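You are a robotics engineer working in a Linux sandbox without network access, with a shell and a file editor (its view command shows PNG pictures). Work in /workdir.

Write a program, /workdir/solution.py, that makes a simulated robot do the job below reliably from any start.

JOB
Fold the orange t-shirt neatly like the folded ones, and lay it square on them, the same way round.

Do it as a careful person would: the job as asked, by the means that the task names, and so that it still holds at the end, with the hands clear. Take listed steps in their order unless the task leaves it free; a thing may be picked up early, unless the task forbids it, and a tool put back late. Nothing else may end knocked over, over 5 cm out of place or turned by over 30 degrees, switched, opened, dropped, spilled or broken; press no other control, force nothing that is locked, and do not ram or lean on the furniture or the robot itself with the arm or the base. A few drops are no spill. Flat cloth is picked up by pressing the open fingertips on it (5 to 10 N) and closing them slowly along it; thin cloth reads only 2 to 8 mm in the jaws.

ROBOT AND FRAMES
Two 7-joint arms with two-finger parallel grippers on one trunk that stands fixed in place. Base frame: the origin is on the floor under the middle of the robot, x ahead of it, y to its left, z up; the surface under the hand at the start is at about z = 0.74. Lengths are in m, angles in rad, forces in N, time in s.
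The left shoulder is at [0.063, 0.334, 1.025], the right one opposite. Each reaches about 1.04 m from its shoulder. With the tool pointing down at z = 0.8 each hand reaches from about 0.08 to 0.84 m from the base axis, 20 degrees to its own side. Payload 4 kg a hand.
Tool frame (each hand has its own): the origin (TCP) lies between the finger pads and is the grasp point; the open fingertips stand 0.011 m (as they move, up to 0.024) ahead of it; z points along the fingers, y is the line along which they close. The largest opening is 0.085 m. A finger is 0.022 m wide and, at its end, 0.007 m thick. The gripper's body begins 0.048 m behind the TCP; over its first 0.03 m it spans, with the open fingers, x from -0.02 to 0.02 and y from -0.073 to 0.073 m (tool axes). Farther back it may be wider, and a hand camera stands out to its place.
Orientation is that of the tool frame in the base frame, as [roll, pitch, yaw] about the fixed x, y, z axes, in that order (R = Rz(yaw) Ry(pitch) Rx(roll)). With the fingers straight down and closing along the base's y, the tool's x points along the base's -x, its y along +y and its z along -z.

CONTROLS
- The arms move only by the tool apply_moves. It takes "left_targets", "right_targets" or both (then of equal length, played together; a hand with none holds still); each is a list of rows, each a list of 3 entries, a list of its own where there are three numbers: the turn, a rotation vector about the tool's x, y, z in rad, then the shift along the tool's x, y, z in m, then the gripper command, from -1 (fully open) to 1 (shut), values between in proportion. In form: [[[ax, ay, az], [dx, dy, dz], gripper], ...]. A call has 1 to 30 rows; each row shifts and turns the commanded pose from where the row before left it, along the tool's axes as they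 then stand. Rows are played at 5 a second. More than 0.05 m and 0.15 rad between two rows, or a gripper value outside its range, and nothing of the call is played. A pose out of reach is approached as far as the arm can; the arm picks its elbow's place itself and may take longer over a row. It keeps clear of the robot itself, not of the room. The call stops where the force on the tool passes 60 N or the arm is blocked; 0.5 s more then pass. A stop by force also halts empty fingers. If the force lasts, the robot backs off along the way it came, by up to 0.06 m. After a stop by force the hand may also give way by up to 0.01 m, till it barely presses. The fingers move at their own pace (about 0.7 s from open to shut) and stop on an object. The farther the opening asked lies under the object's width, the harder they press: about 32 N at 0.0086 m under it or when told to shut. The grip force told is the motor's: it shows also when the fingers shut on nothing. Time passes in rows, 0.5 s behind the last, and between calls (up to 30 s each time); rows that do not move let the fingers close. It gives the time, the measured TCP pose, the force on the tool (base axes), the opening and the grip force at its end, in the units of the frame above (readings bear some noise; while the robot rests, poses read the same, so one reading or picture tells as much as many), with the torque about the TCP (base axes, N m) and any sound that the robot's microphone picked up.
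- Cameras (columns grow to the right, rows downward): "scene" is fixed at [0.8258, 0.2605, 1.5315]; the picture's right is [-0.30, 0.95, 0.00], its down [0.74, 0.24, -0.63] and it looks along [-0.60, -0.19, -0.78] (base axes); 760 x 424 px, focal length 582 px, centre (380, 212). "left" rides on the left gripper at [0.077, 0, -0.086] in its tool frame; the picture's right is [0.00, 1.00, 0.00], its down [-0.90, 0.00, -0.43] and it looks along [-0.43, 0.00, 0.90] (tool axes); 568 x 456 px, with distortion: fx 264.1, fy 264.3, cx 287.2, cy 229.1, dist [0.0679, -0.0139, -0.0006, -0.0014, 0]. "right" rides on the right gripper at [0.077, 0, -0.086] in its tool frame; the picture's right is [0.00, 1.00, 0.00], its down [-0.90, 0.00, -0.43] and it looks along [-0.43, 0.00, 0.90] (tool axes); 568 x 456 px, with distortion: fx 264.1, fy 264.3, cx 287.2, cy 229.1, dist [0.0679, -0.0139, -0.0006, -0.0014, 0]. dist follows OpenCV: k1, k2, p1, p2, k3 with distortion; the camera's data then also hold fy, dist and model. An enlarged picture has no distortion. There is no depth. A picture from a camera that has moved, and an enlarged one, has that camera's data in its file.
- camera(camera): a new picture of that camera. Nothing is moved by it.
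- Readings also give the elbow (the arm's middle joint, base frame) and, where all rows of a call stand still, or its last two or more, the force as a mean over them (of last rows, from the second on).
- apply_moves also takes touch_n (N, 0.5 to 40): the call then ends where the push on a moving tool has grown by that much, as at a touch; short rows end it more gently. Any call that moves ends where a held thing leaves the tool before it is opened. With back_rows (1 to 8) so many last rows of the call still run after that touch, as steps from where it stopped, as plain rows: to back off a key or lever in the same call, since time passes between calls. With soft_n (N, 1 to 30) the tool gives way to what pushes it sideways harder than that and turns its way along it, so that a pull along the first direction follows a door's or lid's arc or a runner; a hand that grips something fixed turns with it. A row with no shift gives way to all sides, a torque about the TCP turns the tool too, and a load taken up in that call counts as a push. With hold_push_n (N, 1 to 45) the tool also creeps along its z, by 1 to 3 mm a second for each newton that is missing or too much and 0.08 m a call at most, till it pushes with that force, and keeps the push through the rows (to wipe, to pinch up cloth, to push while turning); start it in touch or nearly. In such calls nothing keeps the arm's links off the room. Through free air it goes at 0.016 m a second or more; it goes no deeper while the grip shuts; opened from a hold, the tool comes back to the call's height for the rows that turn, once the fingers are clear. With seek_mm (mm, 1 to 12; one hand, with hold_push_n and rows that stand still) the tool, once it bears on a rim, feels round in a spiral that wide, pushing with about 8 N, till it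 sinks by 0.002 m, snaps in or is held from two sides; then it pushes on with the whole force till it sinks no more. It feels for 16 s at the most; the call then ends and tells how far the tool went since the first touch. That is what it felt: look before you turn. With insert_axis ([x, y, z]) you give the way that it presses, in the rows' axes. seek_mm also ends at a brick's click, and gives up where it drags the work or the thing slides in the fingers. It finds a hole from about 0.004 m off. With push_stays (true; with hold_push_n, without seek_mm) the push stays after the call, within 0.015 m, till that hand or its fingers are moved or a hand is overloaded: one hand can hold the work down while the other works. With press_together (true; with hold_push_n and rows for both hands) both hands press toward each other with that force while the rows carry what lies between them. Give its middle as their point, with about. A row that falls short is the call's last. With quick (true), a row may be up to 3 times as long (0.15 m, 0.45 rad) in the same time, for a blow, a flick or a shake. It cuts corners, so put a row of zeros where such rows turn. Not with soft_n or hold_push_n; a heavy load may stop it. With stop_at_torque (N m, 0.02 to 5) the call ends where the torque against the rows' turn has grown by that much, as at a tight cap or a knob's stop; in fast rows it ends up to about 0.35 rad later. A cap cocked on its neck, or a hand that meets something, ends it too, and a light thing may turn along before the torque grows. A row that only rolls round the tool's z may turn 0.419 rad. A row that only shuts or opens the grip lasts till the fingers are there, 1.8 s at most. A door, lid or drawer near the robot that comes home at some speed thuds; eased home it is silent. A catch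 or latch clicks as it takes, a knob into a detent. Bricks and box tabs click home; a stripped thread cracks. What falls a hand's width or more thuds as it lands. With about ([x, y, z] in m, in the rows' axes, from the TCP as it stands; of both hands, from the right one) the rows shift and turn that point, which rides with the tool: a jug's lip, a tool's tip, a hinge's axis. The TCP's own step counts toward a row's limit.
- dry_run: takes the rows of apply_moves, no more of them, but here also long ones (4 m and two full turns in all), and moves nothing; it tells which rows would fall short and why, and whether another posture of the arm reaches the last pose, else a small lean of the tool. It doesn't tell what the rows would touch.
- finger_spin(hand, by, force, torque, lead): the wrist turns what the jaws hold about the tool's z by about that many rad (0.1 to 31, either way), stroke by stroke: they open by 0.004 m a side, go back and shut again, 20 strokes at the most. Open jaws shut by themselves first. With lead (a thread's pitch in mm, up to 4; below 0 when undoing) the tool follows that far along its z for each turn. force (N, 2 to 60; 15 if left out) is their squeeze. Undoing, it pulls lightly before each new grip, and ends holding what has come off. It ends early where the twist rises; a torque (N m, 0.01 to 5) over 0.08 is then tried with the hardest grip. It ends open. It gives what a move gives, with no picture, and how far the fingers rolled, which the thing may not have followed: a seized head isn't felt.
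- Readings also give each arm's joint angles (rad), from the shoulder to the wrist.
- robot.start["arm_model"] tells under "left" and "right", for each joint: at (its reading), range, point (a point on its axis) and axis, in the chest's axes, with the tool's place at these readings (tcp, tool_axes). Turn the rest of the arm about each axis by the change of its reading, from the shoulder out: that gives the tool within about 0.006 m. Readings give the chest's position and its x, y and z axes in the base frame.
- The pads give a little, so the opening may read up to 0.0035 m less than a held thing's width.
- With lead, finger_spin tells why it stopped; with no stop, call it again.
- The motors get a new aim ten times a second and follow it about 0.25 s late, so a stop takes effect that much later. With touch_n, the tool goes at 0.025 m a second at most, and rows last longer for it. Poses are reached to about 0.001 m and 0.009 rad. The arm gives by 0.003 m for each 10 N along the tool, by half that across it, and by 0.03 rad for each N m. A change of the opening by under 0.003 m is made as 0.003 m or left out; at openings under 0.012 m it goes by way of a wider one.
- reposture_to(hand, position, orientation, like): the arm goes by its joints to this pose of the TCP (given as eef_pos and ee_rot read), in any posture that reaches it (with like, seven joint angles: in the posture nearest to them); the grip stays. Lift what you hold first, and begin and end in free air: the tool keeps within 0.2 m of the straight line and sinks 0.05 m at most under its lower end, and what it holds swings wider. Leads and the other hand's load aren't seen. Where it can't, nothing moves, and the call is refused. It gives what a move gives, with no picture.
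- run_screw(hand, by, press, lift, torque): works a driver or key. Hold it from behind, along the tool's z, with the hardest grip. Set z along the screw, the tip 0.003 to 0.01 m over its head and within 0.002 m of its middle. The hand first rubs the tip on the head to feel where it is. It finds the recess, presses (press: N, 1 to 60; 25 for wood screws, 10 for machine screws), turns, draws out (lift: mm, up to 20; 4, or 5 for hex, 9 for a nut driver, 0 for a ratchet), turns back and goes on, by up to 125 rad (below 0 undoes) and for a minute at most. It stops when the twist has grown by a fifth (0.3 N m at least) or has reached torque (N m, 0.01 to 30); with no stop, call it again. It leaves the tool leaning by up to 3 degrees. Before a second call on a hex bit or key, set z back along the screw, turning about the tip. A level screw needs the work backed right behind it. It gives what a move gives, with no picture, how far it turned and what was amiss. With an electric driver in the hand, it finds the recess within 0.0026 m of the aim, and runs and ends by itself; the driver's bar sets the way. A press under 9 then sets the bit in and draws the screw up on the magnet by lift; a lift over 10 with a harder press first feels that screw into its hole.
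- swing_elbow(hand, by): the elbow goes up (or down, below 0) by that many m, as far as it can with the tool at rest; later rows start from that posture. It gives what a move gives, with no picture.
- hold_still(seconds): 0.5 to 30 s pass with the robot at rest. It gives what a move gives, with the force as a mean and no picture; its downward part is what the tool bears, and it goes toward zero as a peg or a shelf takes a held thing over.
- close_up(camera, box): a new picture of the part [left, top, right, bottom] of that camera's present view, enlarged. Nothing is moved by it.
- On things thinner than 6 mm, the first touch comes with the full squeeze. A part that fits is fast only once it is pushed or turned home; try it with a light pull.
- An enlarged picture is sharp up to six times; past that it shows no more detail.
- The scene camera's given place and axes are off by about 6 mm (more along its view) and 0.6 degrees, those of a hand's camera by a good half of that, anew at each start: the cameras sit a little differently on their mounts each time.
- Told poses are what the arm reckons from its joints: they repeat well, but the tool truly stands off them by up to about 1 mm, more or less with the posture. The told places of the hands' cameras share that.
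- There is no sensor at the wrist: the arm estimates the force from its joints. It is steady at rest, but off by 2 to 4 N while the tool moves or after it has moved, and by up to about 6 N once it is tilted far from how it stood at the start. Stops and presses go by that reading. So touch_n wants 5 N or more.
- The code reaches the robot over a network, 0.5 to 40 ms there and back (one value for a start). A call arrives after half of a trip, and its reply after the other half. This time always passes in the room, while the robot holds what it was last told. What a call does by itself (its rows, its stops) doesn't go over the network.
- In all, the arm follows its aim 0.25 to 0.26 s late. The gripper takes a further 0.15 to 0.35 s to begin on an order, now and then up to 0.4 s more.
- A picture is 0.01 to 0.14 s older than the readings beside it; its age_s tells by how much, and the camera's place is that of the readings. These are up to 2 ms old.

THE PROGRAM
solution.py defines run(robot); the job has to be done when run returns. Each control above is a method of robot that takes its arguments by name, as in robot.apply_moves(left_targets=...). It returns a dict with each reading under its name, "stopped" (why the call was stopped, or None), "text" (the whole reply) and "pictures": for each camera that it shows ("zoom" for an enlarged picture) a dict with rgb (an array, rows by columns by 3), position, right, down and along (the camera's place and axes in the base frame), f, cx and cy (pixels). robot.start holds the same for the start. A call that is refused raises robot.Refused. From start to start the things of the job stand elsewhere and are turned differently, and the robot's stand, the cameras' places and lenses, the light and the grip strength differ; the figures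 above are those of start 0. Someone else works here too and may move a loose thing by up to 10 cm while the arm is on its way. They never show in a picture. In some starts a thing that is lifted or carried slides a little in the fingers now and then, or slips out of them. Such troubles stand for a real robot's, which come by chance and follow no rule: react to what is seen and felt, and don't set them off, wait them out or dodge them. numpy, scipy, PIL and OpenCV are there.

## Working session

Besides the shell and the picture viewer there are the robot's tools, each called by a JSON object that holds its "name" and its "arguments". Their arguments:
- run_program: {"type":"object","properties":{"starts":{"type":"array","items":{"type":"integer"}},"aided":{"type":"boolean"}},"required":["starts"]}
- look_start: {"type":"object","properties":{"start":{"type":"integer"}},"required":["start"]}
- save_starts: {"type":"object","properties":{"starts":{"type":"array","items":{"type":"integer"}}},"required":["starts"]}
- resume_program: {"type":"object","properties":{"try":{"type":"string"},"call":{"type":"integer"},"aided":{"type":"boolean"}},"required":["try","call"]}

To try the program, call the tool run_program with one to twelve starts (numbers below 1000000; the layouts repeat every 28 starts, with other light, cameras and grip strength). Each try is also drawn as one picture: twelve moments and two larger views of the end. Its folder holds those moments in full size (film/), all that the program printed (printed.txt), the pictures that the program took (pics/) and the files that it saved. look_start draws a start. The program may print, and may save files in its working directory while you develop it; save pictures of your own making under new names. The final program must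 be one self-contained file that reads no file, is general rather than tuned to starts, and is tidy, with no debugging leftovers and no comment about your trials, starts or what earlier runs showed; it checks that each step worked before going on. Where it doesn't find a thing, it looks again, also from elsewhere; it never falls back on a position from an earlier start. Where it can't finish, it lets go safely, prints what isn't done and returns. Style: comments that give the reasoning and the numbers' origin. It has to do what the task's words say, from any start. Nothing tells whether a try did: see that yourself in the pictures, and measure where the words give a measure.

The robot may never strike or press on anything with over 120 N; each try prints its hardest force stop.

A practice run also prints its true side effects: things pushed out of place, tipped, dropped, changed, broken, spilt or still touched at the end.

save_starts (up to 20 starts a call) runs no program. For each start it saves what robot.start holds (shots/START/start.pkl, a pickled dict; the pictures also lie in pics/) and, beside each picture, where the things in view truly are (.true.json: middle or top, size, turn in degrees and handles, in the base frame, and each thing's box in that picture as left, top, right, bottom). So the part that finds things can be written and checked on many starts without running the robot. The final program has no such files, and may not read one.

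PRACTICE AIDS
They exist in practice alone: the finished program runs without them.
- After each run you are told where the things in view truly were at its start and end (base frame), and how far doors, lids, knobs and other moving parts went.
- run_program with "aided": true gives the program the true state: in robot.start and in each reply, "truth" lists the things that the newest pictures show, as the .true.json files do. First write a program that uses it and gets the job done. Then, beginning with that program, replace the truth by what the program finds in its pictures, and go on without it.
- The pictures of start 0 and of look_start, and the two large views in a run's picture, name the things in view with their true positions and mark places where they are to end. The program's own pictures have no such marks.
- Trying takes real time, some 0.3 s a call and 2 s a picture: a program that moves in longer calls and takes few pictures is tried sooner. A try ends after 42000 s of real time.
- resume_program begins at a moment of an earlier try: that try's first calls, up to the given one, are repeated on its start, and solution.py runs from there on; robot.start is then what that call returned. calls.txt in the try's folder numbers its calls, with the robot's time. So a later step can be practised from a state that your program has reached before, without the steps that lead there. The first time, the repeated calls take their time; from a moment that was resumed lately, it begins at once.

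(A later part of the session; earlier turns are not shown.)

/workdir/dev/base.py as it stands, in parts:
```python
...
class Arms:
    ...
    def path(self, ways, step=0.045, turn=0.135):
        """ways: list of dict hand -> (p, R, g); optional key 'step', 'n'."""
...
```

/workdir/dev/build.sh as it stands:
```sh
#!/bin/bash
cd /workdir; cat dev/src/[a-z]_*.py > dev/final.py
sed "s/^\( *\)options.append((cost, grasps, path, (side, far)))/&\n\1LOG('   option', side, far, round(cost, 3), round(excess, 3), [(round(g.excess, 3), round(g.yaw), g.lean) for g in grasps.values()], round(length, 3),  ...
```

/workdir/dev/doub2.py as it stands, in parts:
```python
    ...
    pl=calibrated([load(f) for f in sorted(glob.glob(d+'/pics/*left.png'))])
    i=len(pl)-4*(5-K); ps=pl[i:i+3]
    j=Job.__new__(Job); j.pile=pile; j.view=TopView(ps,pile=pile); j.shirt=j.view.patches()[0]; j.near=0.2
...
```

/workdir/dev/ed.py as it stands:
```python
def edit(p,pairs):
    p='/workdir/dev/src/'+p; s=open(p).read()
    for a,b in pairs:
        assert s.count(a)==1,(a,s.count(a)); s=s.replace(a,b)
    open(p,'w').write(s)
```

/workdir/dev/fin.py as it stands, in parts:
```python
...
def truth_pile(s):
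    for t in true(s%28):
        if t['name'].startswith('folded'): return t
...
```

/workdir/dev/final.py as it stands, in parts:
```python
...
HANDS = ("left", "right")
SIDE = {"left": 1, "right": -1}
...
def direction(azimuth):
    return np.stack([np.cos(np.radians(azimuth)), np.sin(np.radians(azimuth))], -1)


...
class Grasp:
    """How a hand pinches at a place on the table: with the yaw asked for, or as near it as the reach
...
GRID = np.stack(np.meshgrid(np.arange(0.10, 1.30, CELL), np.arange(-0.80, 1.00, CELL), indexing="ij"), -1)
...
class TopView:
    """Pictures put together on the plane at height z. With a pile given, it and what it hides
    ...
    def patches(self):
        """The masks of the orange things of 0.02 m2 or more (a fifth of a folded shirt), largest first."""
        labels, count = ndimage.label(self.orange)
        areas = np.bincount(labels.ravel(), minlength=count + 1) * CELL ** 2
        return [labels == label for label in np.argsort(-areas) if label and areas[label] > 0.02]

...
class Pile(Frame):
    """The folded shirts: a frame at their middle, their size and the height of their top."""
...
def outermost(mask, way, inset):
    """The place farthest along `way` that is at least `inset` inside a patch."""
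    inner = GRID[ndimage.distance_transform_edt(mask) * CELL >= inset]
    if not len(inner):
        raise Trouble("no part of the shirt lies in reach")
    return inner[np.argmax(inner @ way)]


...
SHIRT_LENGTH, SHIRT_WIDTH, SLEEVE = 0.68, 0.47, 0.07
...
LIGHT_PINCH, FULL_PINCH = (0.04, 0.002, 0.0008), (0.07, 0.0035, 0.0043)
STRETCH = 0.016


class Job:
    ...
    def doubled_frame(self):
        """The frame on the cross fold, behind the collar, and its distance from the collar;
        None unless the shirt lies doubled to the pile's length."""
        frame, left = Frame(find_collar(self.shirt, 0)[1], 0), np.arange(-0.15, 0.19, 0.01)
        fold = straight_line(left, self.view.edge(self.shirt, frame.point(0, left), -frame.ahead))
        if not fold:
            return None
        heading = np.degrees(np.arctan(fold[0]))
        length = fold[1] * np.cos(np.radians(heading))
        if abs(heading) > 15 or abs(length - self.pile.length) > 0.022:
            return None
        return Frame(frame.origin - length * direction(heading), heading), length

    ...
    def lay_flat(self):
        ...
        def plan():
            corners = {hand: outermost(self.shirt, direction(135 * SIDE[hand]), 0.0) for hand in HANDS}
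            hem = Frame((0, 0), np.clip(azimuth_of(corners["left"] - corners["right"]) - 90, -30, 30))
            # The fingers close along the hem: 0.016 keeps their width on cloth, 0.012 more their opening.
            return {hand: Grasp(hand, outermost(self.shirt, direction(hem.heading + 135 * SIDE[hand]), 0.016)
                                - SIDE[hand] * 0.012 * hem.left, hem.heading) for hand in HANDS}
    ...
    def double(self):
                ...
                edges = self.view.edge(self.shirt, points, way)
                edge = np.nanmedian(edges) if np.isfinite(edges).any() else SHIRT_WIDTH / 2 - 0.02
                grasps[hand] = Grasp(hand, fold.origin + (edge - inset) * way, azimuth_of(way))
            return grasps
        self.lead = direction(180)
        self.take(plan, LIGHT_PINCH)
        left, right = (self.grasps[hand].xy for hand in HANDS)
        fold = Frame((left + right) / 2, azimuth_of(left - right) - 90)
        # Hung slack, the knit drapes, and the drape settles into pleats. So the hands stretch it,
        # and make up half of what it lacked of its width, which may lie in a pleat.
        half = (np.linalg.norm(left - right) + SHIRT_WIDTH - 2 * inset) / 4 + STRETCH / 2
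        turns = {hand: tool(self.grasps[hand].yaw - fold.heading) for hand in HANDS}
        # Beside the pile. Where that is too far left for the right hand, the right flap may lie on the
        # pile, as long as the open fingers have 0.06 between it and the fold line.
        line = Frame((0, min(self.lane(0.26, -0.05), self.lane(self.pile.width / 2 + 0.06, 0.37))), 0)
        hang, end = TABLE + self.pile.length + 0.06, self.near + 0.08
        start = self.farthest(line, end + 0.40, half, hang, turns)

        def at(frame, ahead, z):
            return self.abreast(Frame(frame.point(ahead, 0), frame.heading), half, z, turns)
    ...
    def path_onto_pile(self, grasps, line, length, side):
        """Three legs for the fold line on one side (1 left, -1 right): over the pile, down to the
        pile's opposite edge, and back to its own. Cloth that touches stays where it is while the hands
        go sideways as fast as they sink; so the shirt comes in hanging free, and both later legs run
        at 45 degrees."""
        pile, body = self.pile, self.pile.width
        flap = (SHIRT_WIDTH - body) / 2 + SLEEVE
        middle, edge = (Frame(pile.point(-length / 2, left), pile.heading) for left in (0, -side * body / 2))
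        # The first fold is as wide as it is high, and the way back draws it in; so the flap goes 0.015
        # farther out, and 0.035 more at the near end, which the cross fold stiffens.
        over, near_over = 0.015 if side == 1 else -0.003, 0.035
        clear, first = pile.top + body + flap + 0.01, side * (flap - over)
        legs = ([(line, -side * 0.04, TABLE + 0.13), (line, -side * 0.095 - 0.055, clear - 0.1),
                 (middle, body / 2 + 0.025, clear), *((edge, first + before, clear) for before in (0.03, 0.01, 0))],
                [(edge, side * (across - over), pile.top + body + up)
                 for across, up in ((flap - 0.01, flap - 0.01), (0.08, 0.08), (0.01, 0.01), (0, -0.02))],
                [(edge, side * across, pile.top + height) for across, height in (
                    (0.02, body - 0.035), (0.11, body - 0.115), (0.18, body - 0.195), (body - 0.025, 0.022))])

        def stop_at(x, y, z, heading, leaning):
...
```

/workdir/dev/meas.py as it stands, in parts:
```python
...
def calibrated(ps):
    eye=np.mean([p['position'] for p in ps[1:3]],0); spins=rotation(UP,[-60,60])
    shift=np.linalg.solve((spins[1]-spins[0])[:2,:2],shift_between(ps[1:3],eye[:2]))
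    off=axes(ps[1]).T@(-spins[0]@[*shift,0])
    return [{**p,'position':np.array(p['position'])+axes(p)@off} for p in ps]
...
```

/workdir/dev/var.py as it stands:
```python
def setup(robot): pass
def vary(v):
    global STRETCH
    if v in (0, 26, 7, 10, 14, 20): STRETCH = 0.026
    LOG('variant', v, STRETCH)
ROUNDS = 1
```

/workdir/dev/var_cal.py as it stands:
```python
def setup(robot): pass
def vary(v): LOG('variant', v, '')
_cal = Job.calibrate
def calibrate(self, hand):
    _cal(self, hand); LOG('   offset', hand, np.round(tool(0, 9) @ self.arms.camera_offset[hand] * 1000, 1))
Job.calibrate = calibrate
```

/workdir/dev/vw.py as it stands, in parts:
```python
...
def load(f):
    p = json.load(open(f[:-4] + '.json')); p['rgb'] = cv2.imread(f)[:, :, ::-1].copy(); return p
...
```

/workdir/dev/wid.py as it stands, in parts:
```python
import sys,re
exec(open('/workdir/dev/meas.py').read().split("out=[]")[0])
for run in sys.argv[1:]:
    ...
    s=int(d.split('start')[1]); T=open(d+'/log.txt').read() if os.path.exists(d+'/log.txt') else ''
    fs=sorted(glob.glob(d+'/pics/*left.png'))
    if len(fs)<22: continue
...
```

View /workdir/v/p4.jpg

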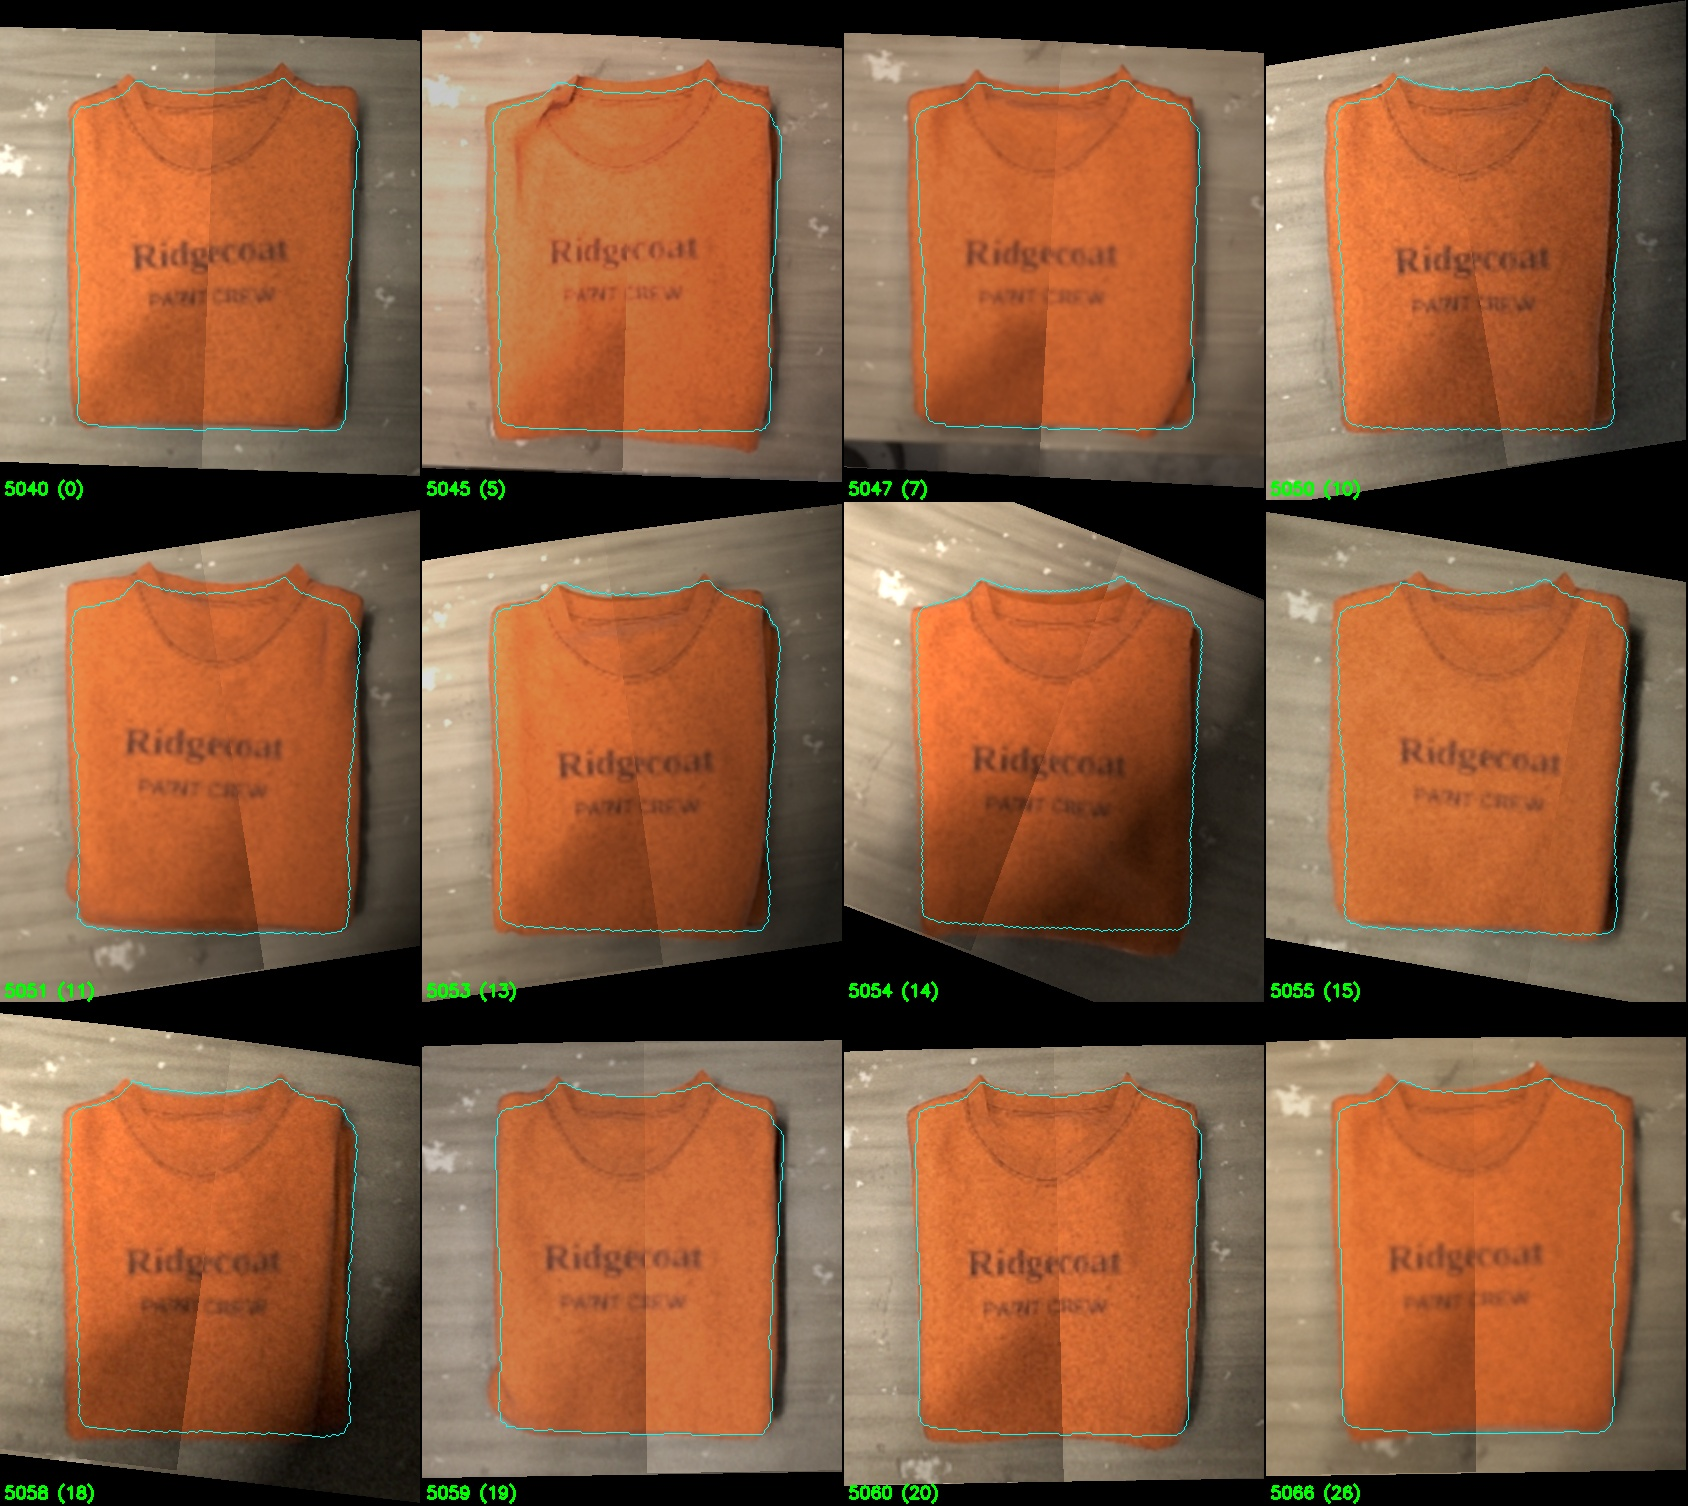

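View /workdir/v/p.jpg

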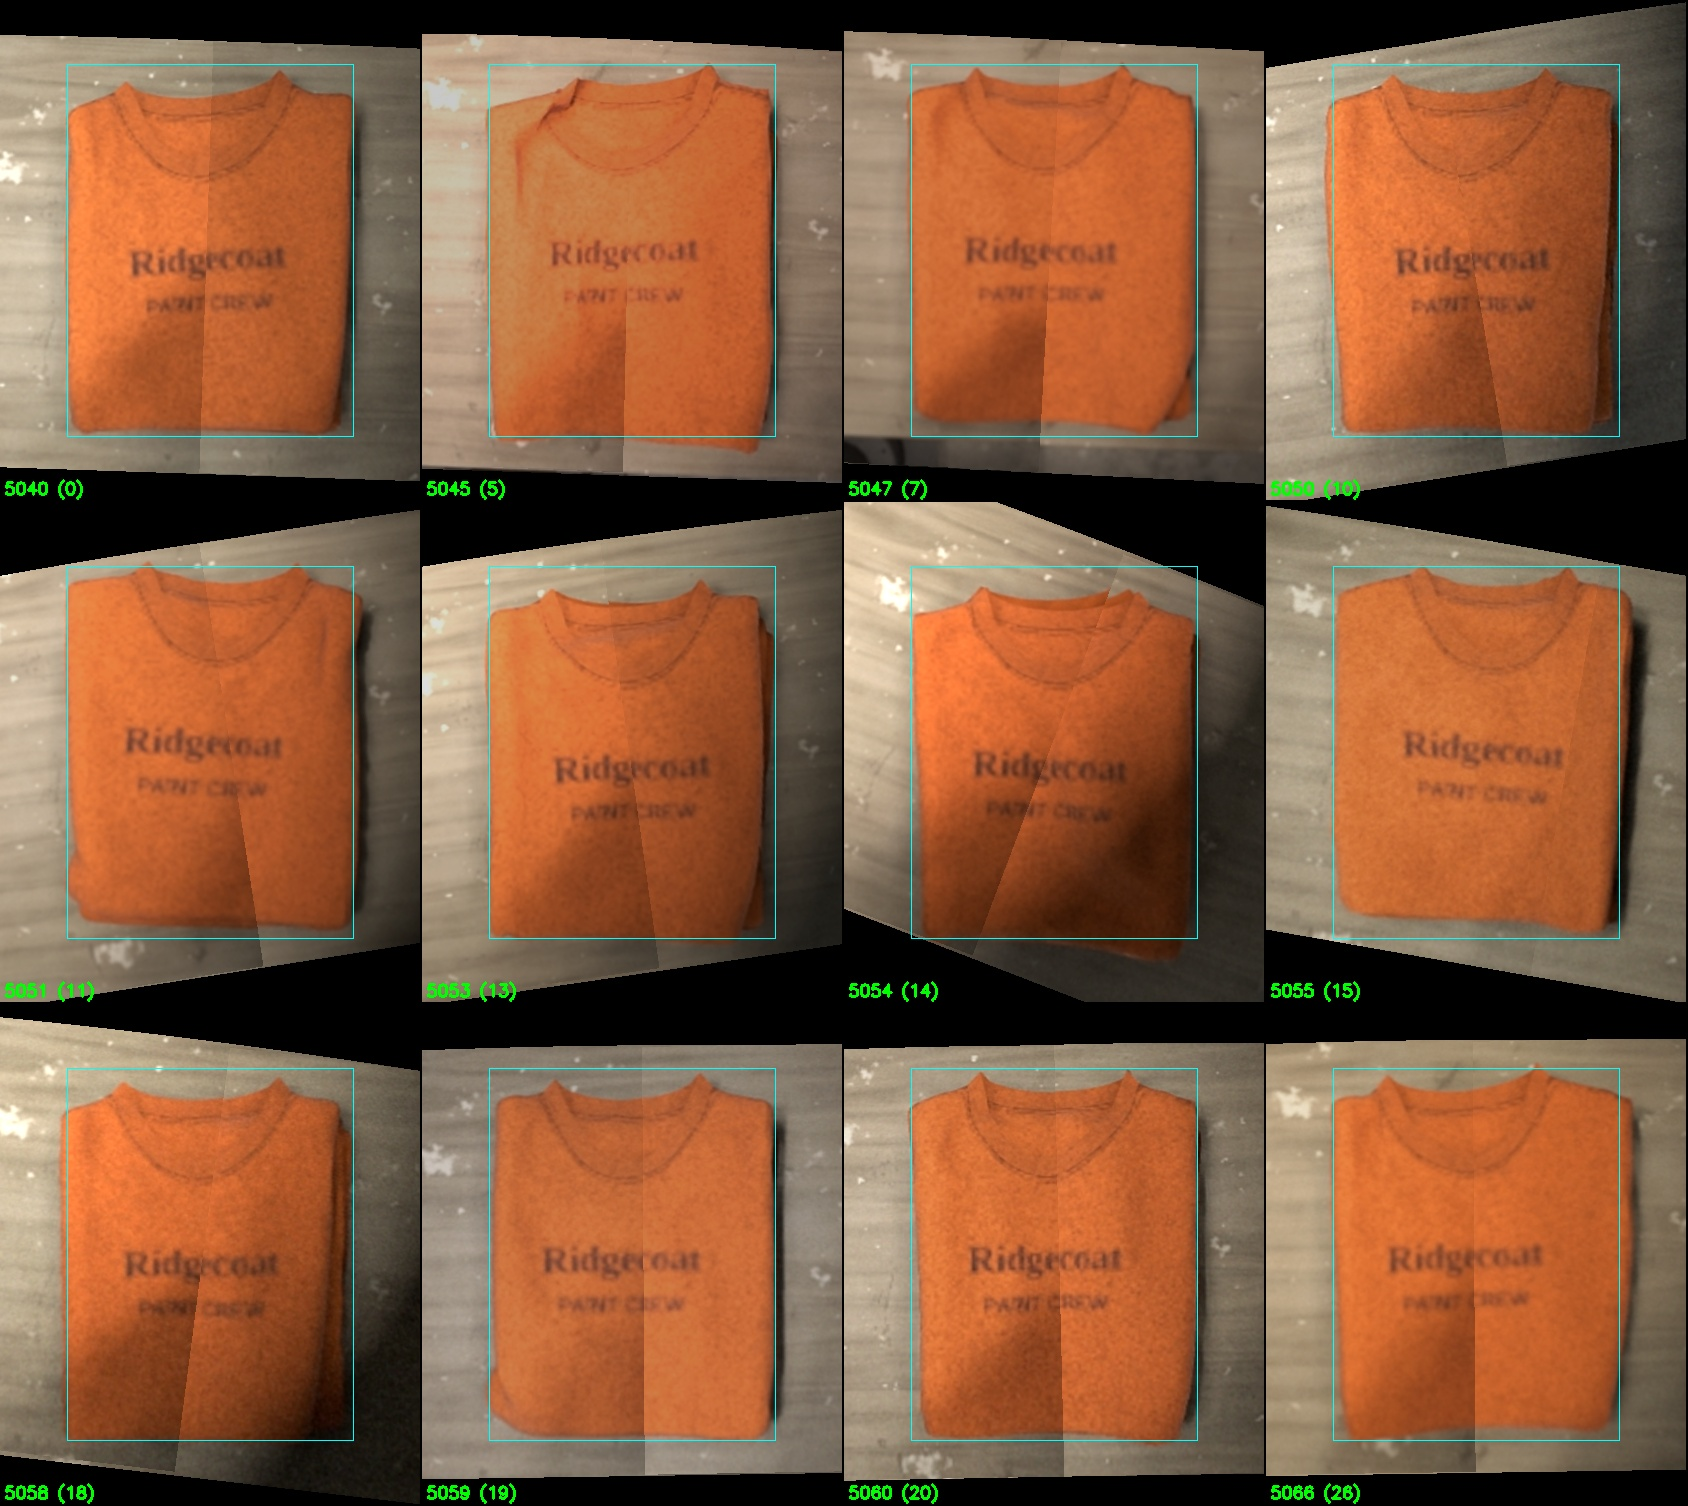

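```bash
cd /workdir; sed -i 's/i=len(pl)-4\*(5-K); ps=pl\[i:i+3\]/i=8+4*(K-1); ps=pl[i:i+3]/' dev/doub2.py; python dev/doub2.py 044 4; for s in 5054 5047 5045; do echo $s; sed -n '/>> fold_onto/,$p' runs/044_start$s/log.txt | grep -E 'option|chosen|grasps|w=0.00|pile' | sed 's/np.float64//g' | cut -c1-200; done
```

```text
5040 0.357 h 0.0 sh 0.327 0.333
5045 0.375 h 0.0 sh 0.324 0.346
5047 0.360 h 1.5 sh 0.328 0.330
5050 0.357 h 0.0 sh 0.326 0.330
5051 0.360 h 0.6 sh 0.330 0.331
5053 0.357 h 0.5 sh 0.323 0.335
5054 0.359 h 0.0 sh 0.324 0.330
5055 0.358 h 0.0 sh 0.328 0.332
5058 0.352 h -0.6 sh 0.319 0.330
5059 0.359 h 0.0 sh 0.326 0.333
5060 0.361 h 0.0 sh 0.326 0.328
5066 0.356 h 0.5 sh 0.325 0.333
5054
>> fold_onto_pile
   option 1 right 0.013 0.013 [((0.0), 0, (0.0)), ((0.0), 0, (0.0))] 0.361 0.0 0.326
   option 1 left 0.047 0.047 [((0.0), 0, (0.0)), ((0.0), 0, (0.0))] 0.361 0.0 0.326
   option -1 right 0.063 0.008 [((0.0), 0, (0.0)), ((0.0), 0, (0.0))] 0.361 0.0 0.332
   option -1 left 0.075 0.02 [((0.0), 0, (0.0)), ((0.0), 0, (0.0))] 0.361 0.0 0.332
#131 [ 3585s] t=236.8 apply16 l [0.305, 0.138, 0.794] w=0.0067 F=[0.3, 0.7, -0.9] r [0.567, 0.138, 0.795] w=0.0076 F=[2.8, 1.3, -2.3] 
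   chosen 1 right
   grasps {'right': ([0.567, 0.138], 0, 0, (0.0)), 'left': ([0.305, 0.138], 0, 0, (0.0))}
#132 [ 4136s] t=243.6 apply30 l [0.363, -0.465, 1.209] w=0.0063 F=[2.5, 3.0, 0.4] r [0.62, -0.39, 1.257] w=0.0076 F=[1.1, 0.4, -5.5] 
#133 [ 4193s] t=244.3 apply1 l [0.366, -0.473, 1.211] w=0.0063 F=[2.9, 3.0, 0.6] r [0.626, -0.397, 1.256] w=0.0076 F=[-0.6, -0.7, -4.7] 
#137 [ 4430s] t=247.2 apply11 l [0.422, -0.632, 1.011] w=0.0063 F=[1.8, 4.6, -0.4] r [0.685, -0.558, 1.061] w=0.0076 F=[0.2, 0.5, -2.0] 
#141 [ 4818s] t=251.3 apply17 l [0.336, -0.395, 0.817] w=0.0053 F=[1.1, -0.7, 3.7] r [0.588, -0.308, 0.817] w=0.0076 F=[1.2, -0.5, -1.6] 
5047
>> fold_onto_pile
   option 1 right 0.011 0.005 [((0.0), 7, (21.0)), ((0.0), 1, (3.0))] 0.36 1.4 0.327
   option 1 left 0.001 0.001 [((0.0), 1, (0.0)), ((0.0), 1, (0.0))] 0.36 1.4 0.327
   option -1 right 0.061 0.006 [((0.0), 1, (0.0)), ((0.0), 1, (0.0))] 0.36 1.4 0.329
   option -1 left 0.057 0.0 [((0.0), 1, (12.0)), ((0.0), 1, (0.0))] 0.36 1.4 0.329
#127 [ 3536s] t=226.5 apply16 l [0.655, 0.184, 0.794] w=0.0067 F=[0.3, -1.7, -2.3] r [0.392, 0.177, 0.795] w=0.0067 F=[1.2, 1.5, -1.4] 
   chosen 1 left
   grasps {'left': ([0.654, 0.185], 1, 0, (0.0)), 'right': ([0.392, 0.178], 1, 0, (0.0))}
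#128 [ 3959s] t=232.0 apply25 l [0.635, -0.329, 1.237] w=0.0067 F=[-2.3, -3.0, -1.9] r [0.377, -0.393, 1.249] w=0.0067 F=[3.0, 1.5, -0.5] 
#132 [ 4201s] t=234.9 apply11 l [0.643, -0.491, 1.034] w=0.0067 F=[-3.8, -1.5, -1.0] r [0.384, -0.559, 1.054] w=0.0067 F=[5.1, 2.7, 0.4] 
#136 [ 4580s] t=238.7 apply16 l [0.644, -0.241, 0.823] w=0.0064 F=[-4.1, -1.9, 0.3] r [0.371, -0.264, 0.82] w=0.0067 F=[5.2, 1.0, 1.3] 
5045
>> fold_onto_pile
   option 1 right 0.01 0.006 [((0.0), 0, (18.0)), ((0.0), 0, (3.0))] 0.374 0.0 0.325
   option 1 left 0.001 0.001 [((0.0), 0, (0.0)), ((0.0), 0, (0.0))] 0.374 0.0 0.325
   option -1 right 0.063 0.008 [((0.0), 0, (0.0)), ((0.0), 0, (0.0))] 0.374 0.0 0.347
   option -1 left 0.056 0.001 [((0.0), 0, (0.0)), ((0.0), 0, (0.0))] 0.374 0.0 0.347
#129 [ 3666s] t=238.3 apply16 l [0.593, 0.214, 0.794] w=0.0068 F=[0.4, 0.9, -1.4] r [0.345, 0.214, 0.794] w=0.0065 F=[-0.4, -0.4, -1.3] 
   chosen 1 left
   grasps {'left': ([0.593, 0.214], 0, 0, (0.0)), 'right': ([0.345, 0.214], 0, 0, (0.0))}
#130 [ 4118s] t=243.8 apply25 l [0.591, -0.308, 1.243] w=0.0065 F=[-0.5, 0.9, 0.9] r [0.347, -0.37, 1.253] w=0.0065 F=[1.4, 0.7, -2.1] 
#134 [ 4372s] t=246.7 apply11 l [0.598, -0.471, 1.04] w=0.0065 F=[-3.2, -0.9, 1.0] r [0.351, -0.534, 1.057] w=0.0065 F=[3.1, 2.0, -1.2] 
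#138 [ 4747s] t=250.5 apply16 l [0.598, -0.219, 0.824] w=0.0065 F=[-1.9, 0.9, 0.5] r [0.34, -0.233, 0.823] w=0.0065 F=[2.4, -0.9, -1.3] 
```

View /workdir/v/p.jpg

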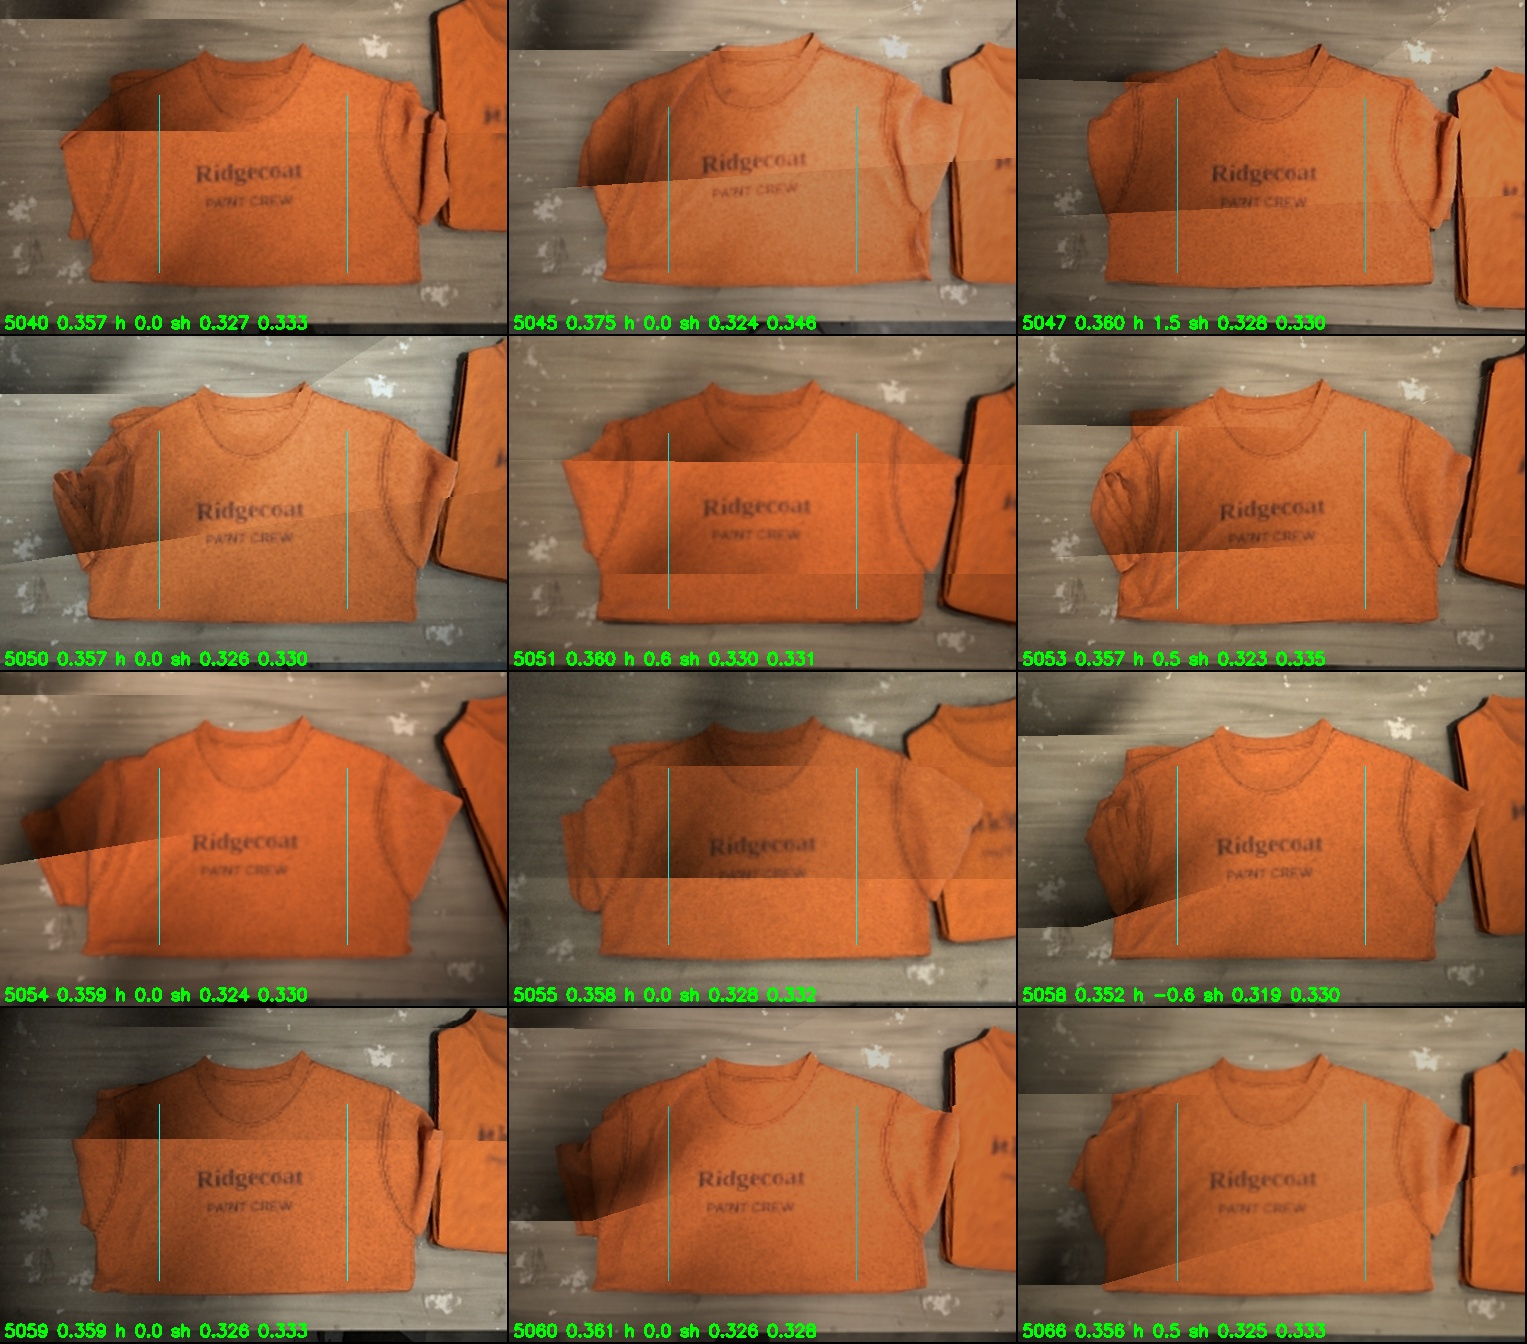

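```bash
cd /workdir; python - <<'E'
import sys; sys.path.insert(0,'dev')
from ed import edit
edit('d_job.py',[
("""STRETCH = 0.016
""",""),
("""        # Hung slack, the knit drapes, and the drape settles into pleats. So the hands stretch it,
        # and make up half of what it lacked of its width, which may lie in a pleat.
        half = (np.linalg.norm(left - right) + SHIRT_WIDTH - 2 * inset) / 4 + STRETCH / 2
""","""        # Hung slack, the knit drapes, and the drape settles into pleats. So the hands make up half of
        # any width that the shirt lacks, and each pulls 0.013 farther, which takes about 2 N.
        half = (np.linalg.norm(left - right) + SHIRT_WIDTH - 2 * inset) / 4 + 0.013
"""),
("""        # farther out, and 0.035 more at the near end, which the cross fold stiffens.
        over, near_over = 0.015 if side == 1 else -0.003, 0.035
""","""        # farther out, and 0.035 more at the near end, which the cross fold stiffens. Hung by its right
        # fold line, from upright jaws, the shirt folds 0.018 wider, and that is taken off.
        over, near_over = 0.015 - 0.018 * (side == -1), 0.035
"""),
("""        None unless the shirt lies doubled to the pile's length.\"\"\"""","""        None unless the shirt lies doubled to the pile's length, within the 0.025 that count as neat.\"\"\""""),
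("abs(length - self.pile.length) > 0.022","abs(length - self.pile.length) > 0.025"),
("""            corners = {hand: outermost(self.shirt, direction(135 * SIDE[hand]), 0.0) for hand in HANDS}
""","""            on_table = self.shirt & (GRID[..., 0] > self.near)
            corners = {hand: outermost(on_table, direction(135 * SIDE[hand]), 0.0) for hand in HANDS}
"""),
("Grasp(hand, outermost(self.shirt, direction(hem.heading","Grasp(hand, outermost(on_table, direction(hem.heading"),
])
E
diff dev/old/src_043/d_job.py dev/src/d_job.py; cp dev/var_cal.py dev/var.py; bash dev/build.sh; cd dev; ./mockall.sh 2>&1 | sed 's/  SHORT[^s]*start/S start/' | awk '{print substr($0,1,40), "...", substr($0,length($0)-20)}'; cd ..; cp dev/final.py solution.py; awk 'length>120' solution.py; python -m pyflakes solution.py 2>/dev/null; python -c "import ast;ast.parse(open('solution.py').read())"; mkdir -p dev/old/src_045; cp dev/src/*.py dev/old/src_045/
```

```text
146c146
<         None unless the shirt lies doubled to the pile's length."""
---
>         None unless the shirt lies doubled to the pile's length, within the 0.025 that count as neat."""
153c153
<         if abs(heading) > 15 or abs(length - self.pile.length) > 0.022:
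---
>         if abs(heading) > 15 or abs(length - self.pile.length) > 0.025:
320c320,321
<             corners = {hand: outermost(self.shirt, direction(135 * SIDE[hand]), 0.0) for hand in HANDS}
---
>             on_table = self.shirt & (GRID[..., 0] > self.near)
>             corners = {hand: outermost(on_table, direction(135 * SIDE[hand]), 0.0) for hand in HANDS}
323c324
<             return {hand: Grasp(hand, outermost(self.shirt, direction(hem.heading + 135 * SIDE[hand]), 0.016)
---
>             return {hand: Grasp(hand, outermost(on_table, direction(hem.heading + 135 * SIDE[hand]), 0.016)
356a358,359
>         inset = 0.018                   # half a finger's width, and 0.007 for the picture's error
> 
369c372
<                 grasps[hand] = Grasp(hand, fold.origin + (edge - 0.018) * way, azimuth_of(way))
---
>                 grasps[hand] = Grasp(hand, fold.origin + (edge - inset) * way, azimuth_of(way))
374c377,380
<         fold, half = Frame((left + right) / 2, azimuth_of(left - right) - 90), np.linalg.norm(left - right) / 2 + 0.002
---
>         fold = Frame((left + right) / 2, azimuth_of(left - right) - 90)
>         # Hung slack, the knit drapes, and the drape settles into pleats. So the hands make up half of
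>         # any width that the shirt lacks, and each pulls 0.013 farther, which takes about 2 N.
>         half = (np.linalg.norm(left - right) + SHIRT_WIDTH - 2 * inset) / 4 + 0.013
402,403c408,410
<         # farther out, and 0.035 more at the near end, which the cross fold stiffens.
<         over, near_over = 0.015, 0.035
---
>         # farther out, and 0.035 more at the near end, which the cross fold stiffens. Hung by its right
>         # fold line, from upright jaws, the shirt folds 0.018 wider, and that is taken off.
>         over, near_over = 0.015 - 0.018 * (side == -1), 0.035
start 0  ((0.111), 123) cpu 12   1 right ... 0 0 0 0| 1 left| END 
  SHORT call 57 phase 1 left 0.004 5 [0. ... 0 0 0 0| 1 left| END 
start 2  ((0.119), 124) cpu 13   1 right ... 0 6 0 0| 1 left| END 
start 3  ((0.109), 123) cpu 13   1 right ... 0 0 0 0| 1 left| END 
  SHORT call 56 phase 1 left 0.003 5 [0. ... 0 0 0 0| 1 left| END 
  SHORT call 55 phase 1 left 0.005 5 [0. ... 0 0 0 0| 1 left| END 
start 6  ((0.119), 127) cpu 12   1 right ... 0 0 0 0| 1 left| END 
start 7  ((0.122), 125) cpu 14   1 right ...  12 0 0| 1 left| END 
start 8  ((0.12), 123) cpu 13   1 right  ... 0 0 0 0| 1 left| END 
start 9  ((0.115), 124) cpu 12   1 right ... 0 0 0 0| 1 left| END 
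start 10  ((0.129), 141) cpu 13   1 righ ... 15 0 0| 1 right| END 
start 11  ((0.138), 134) cpu 15   1 righ ...  12 21| -1 left| END 
  SHORT call 56 phase 1 right 0.003 5 [  ...  0 0 0| 1 right| END 
start 13  ((0.129), 124) cpu 13   1 righ ...  9 0 0| 1 right| END 
  SHORT call 55 phase 1 left 0.003 5 [0. ...  9 0 0| 1 right| END 
start 15  ((0.103), 83) cpu 12   1 right ...  24 30| -1 left| END 
  SHORT call 57 phase 1 left 0.004 5 [0. ... 12 0 0| 1 right| END 
  SHORT call 55 phase 1 left 0.004 5 [0. ... 0 0 0 0| 1 left| END 
  SHORT call 56 phase 1 left 0.004 5 [0. ... 15 0 0| 1 right| END 
  SHORT call 57 phase 1 left 0.004 5 [0. ...  0 0 0| -1 left| END 
start 20  ((0.139), 141) cpu 13   1 righ ... 12 0 0| 1 right| END 
start 21  ((0.142), 129) cpu 13   1 righ ...  3 0 0| 1 right| END 
start 22  ((0.134), 142) cpu 13   1 righ ...  3 0 0| 1 right| END 
  SHORT call 56 phase 1 left 0.004 5 [0. ... 0 0 0 0| 1 left| END 
  SHORT call 57 phase 1 left 0.004 5 [0. ... 0 0 0 0| 1 left| END 
  SHORT call 57 phase 1 left 0.005 5 [0. ... 0 3 0 0| 1 left| END 
start 26  ((0.133), 124) cpu 14   1 righ ... 27 0 9| 1 right| END 
start 27  ((0.118), 124) cpu 13   1 righ ... 0 0 0 0| 1 left| END 
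```

```bash
cd /workdir; cat > dev/hemgap.py <<'E'
# how far the spread shirt's nearest point lies from the table's near edge
import sys,re
exec(open('/workdir/dev/meas.py').read().split("out=[]")[0])
for d in sorted(glob.glob('/workdir/runs/04[24]_start*')):
    s=int(d.split('start')[1]); T=open(d+'/log.txt').read()
    near=float(re.search(r'table ([0-9.]+)',T).group(1))
    P=truth_pile(s); pile=Pile(P['centre'][:2],P['yaw']+90,0.356,0.276,0.773)
    pl=calibrated([load(f) for f in sorted(glob.glob(d+'/pics/*left.png'))[:16]])
    m=TopView(pl[12:15],pile=pile).patches()[0]
    print(s,s%28,round(near,3),round(GRID[m][:,0].min()-near,3),end=' | ')
E
python dev/hemgap.py
```

```text
4062 2 0.32 0.142 | 4064 4 0.22 0.194 | 4066 6 0.27 0.182 | 4071 11 0.37 0.192 | 4072 12 0.22 0.162 | 4074 14 0.222 0.14 | 4075 15 0.32 0.192 | 4078 18 0.268 0.122 | 4079 19 0.22 0.202 | 4082 22 0.22 0.128 | 4085 25 0.322 0.186 | 4087 27 0.268 0.134 | 5040 0 0.218 0.126 | 5045 5 0.268 0.122 | 5047 7 0.32 0.122 | 5050 10 0.272 0.19 | 5051 11 0.372 0.196 | 5053 13 0.32 0.14 | 5054 14 0.222 0.13 | 5055 15 0.32 0.174 | 5058 18 0.27 0.136 | 5059 19 0.218 0.2 | 5060 20 0.22 0.13 | 5066 26 0.32 0.126 | 
```

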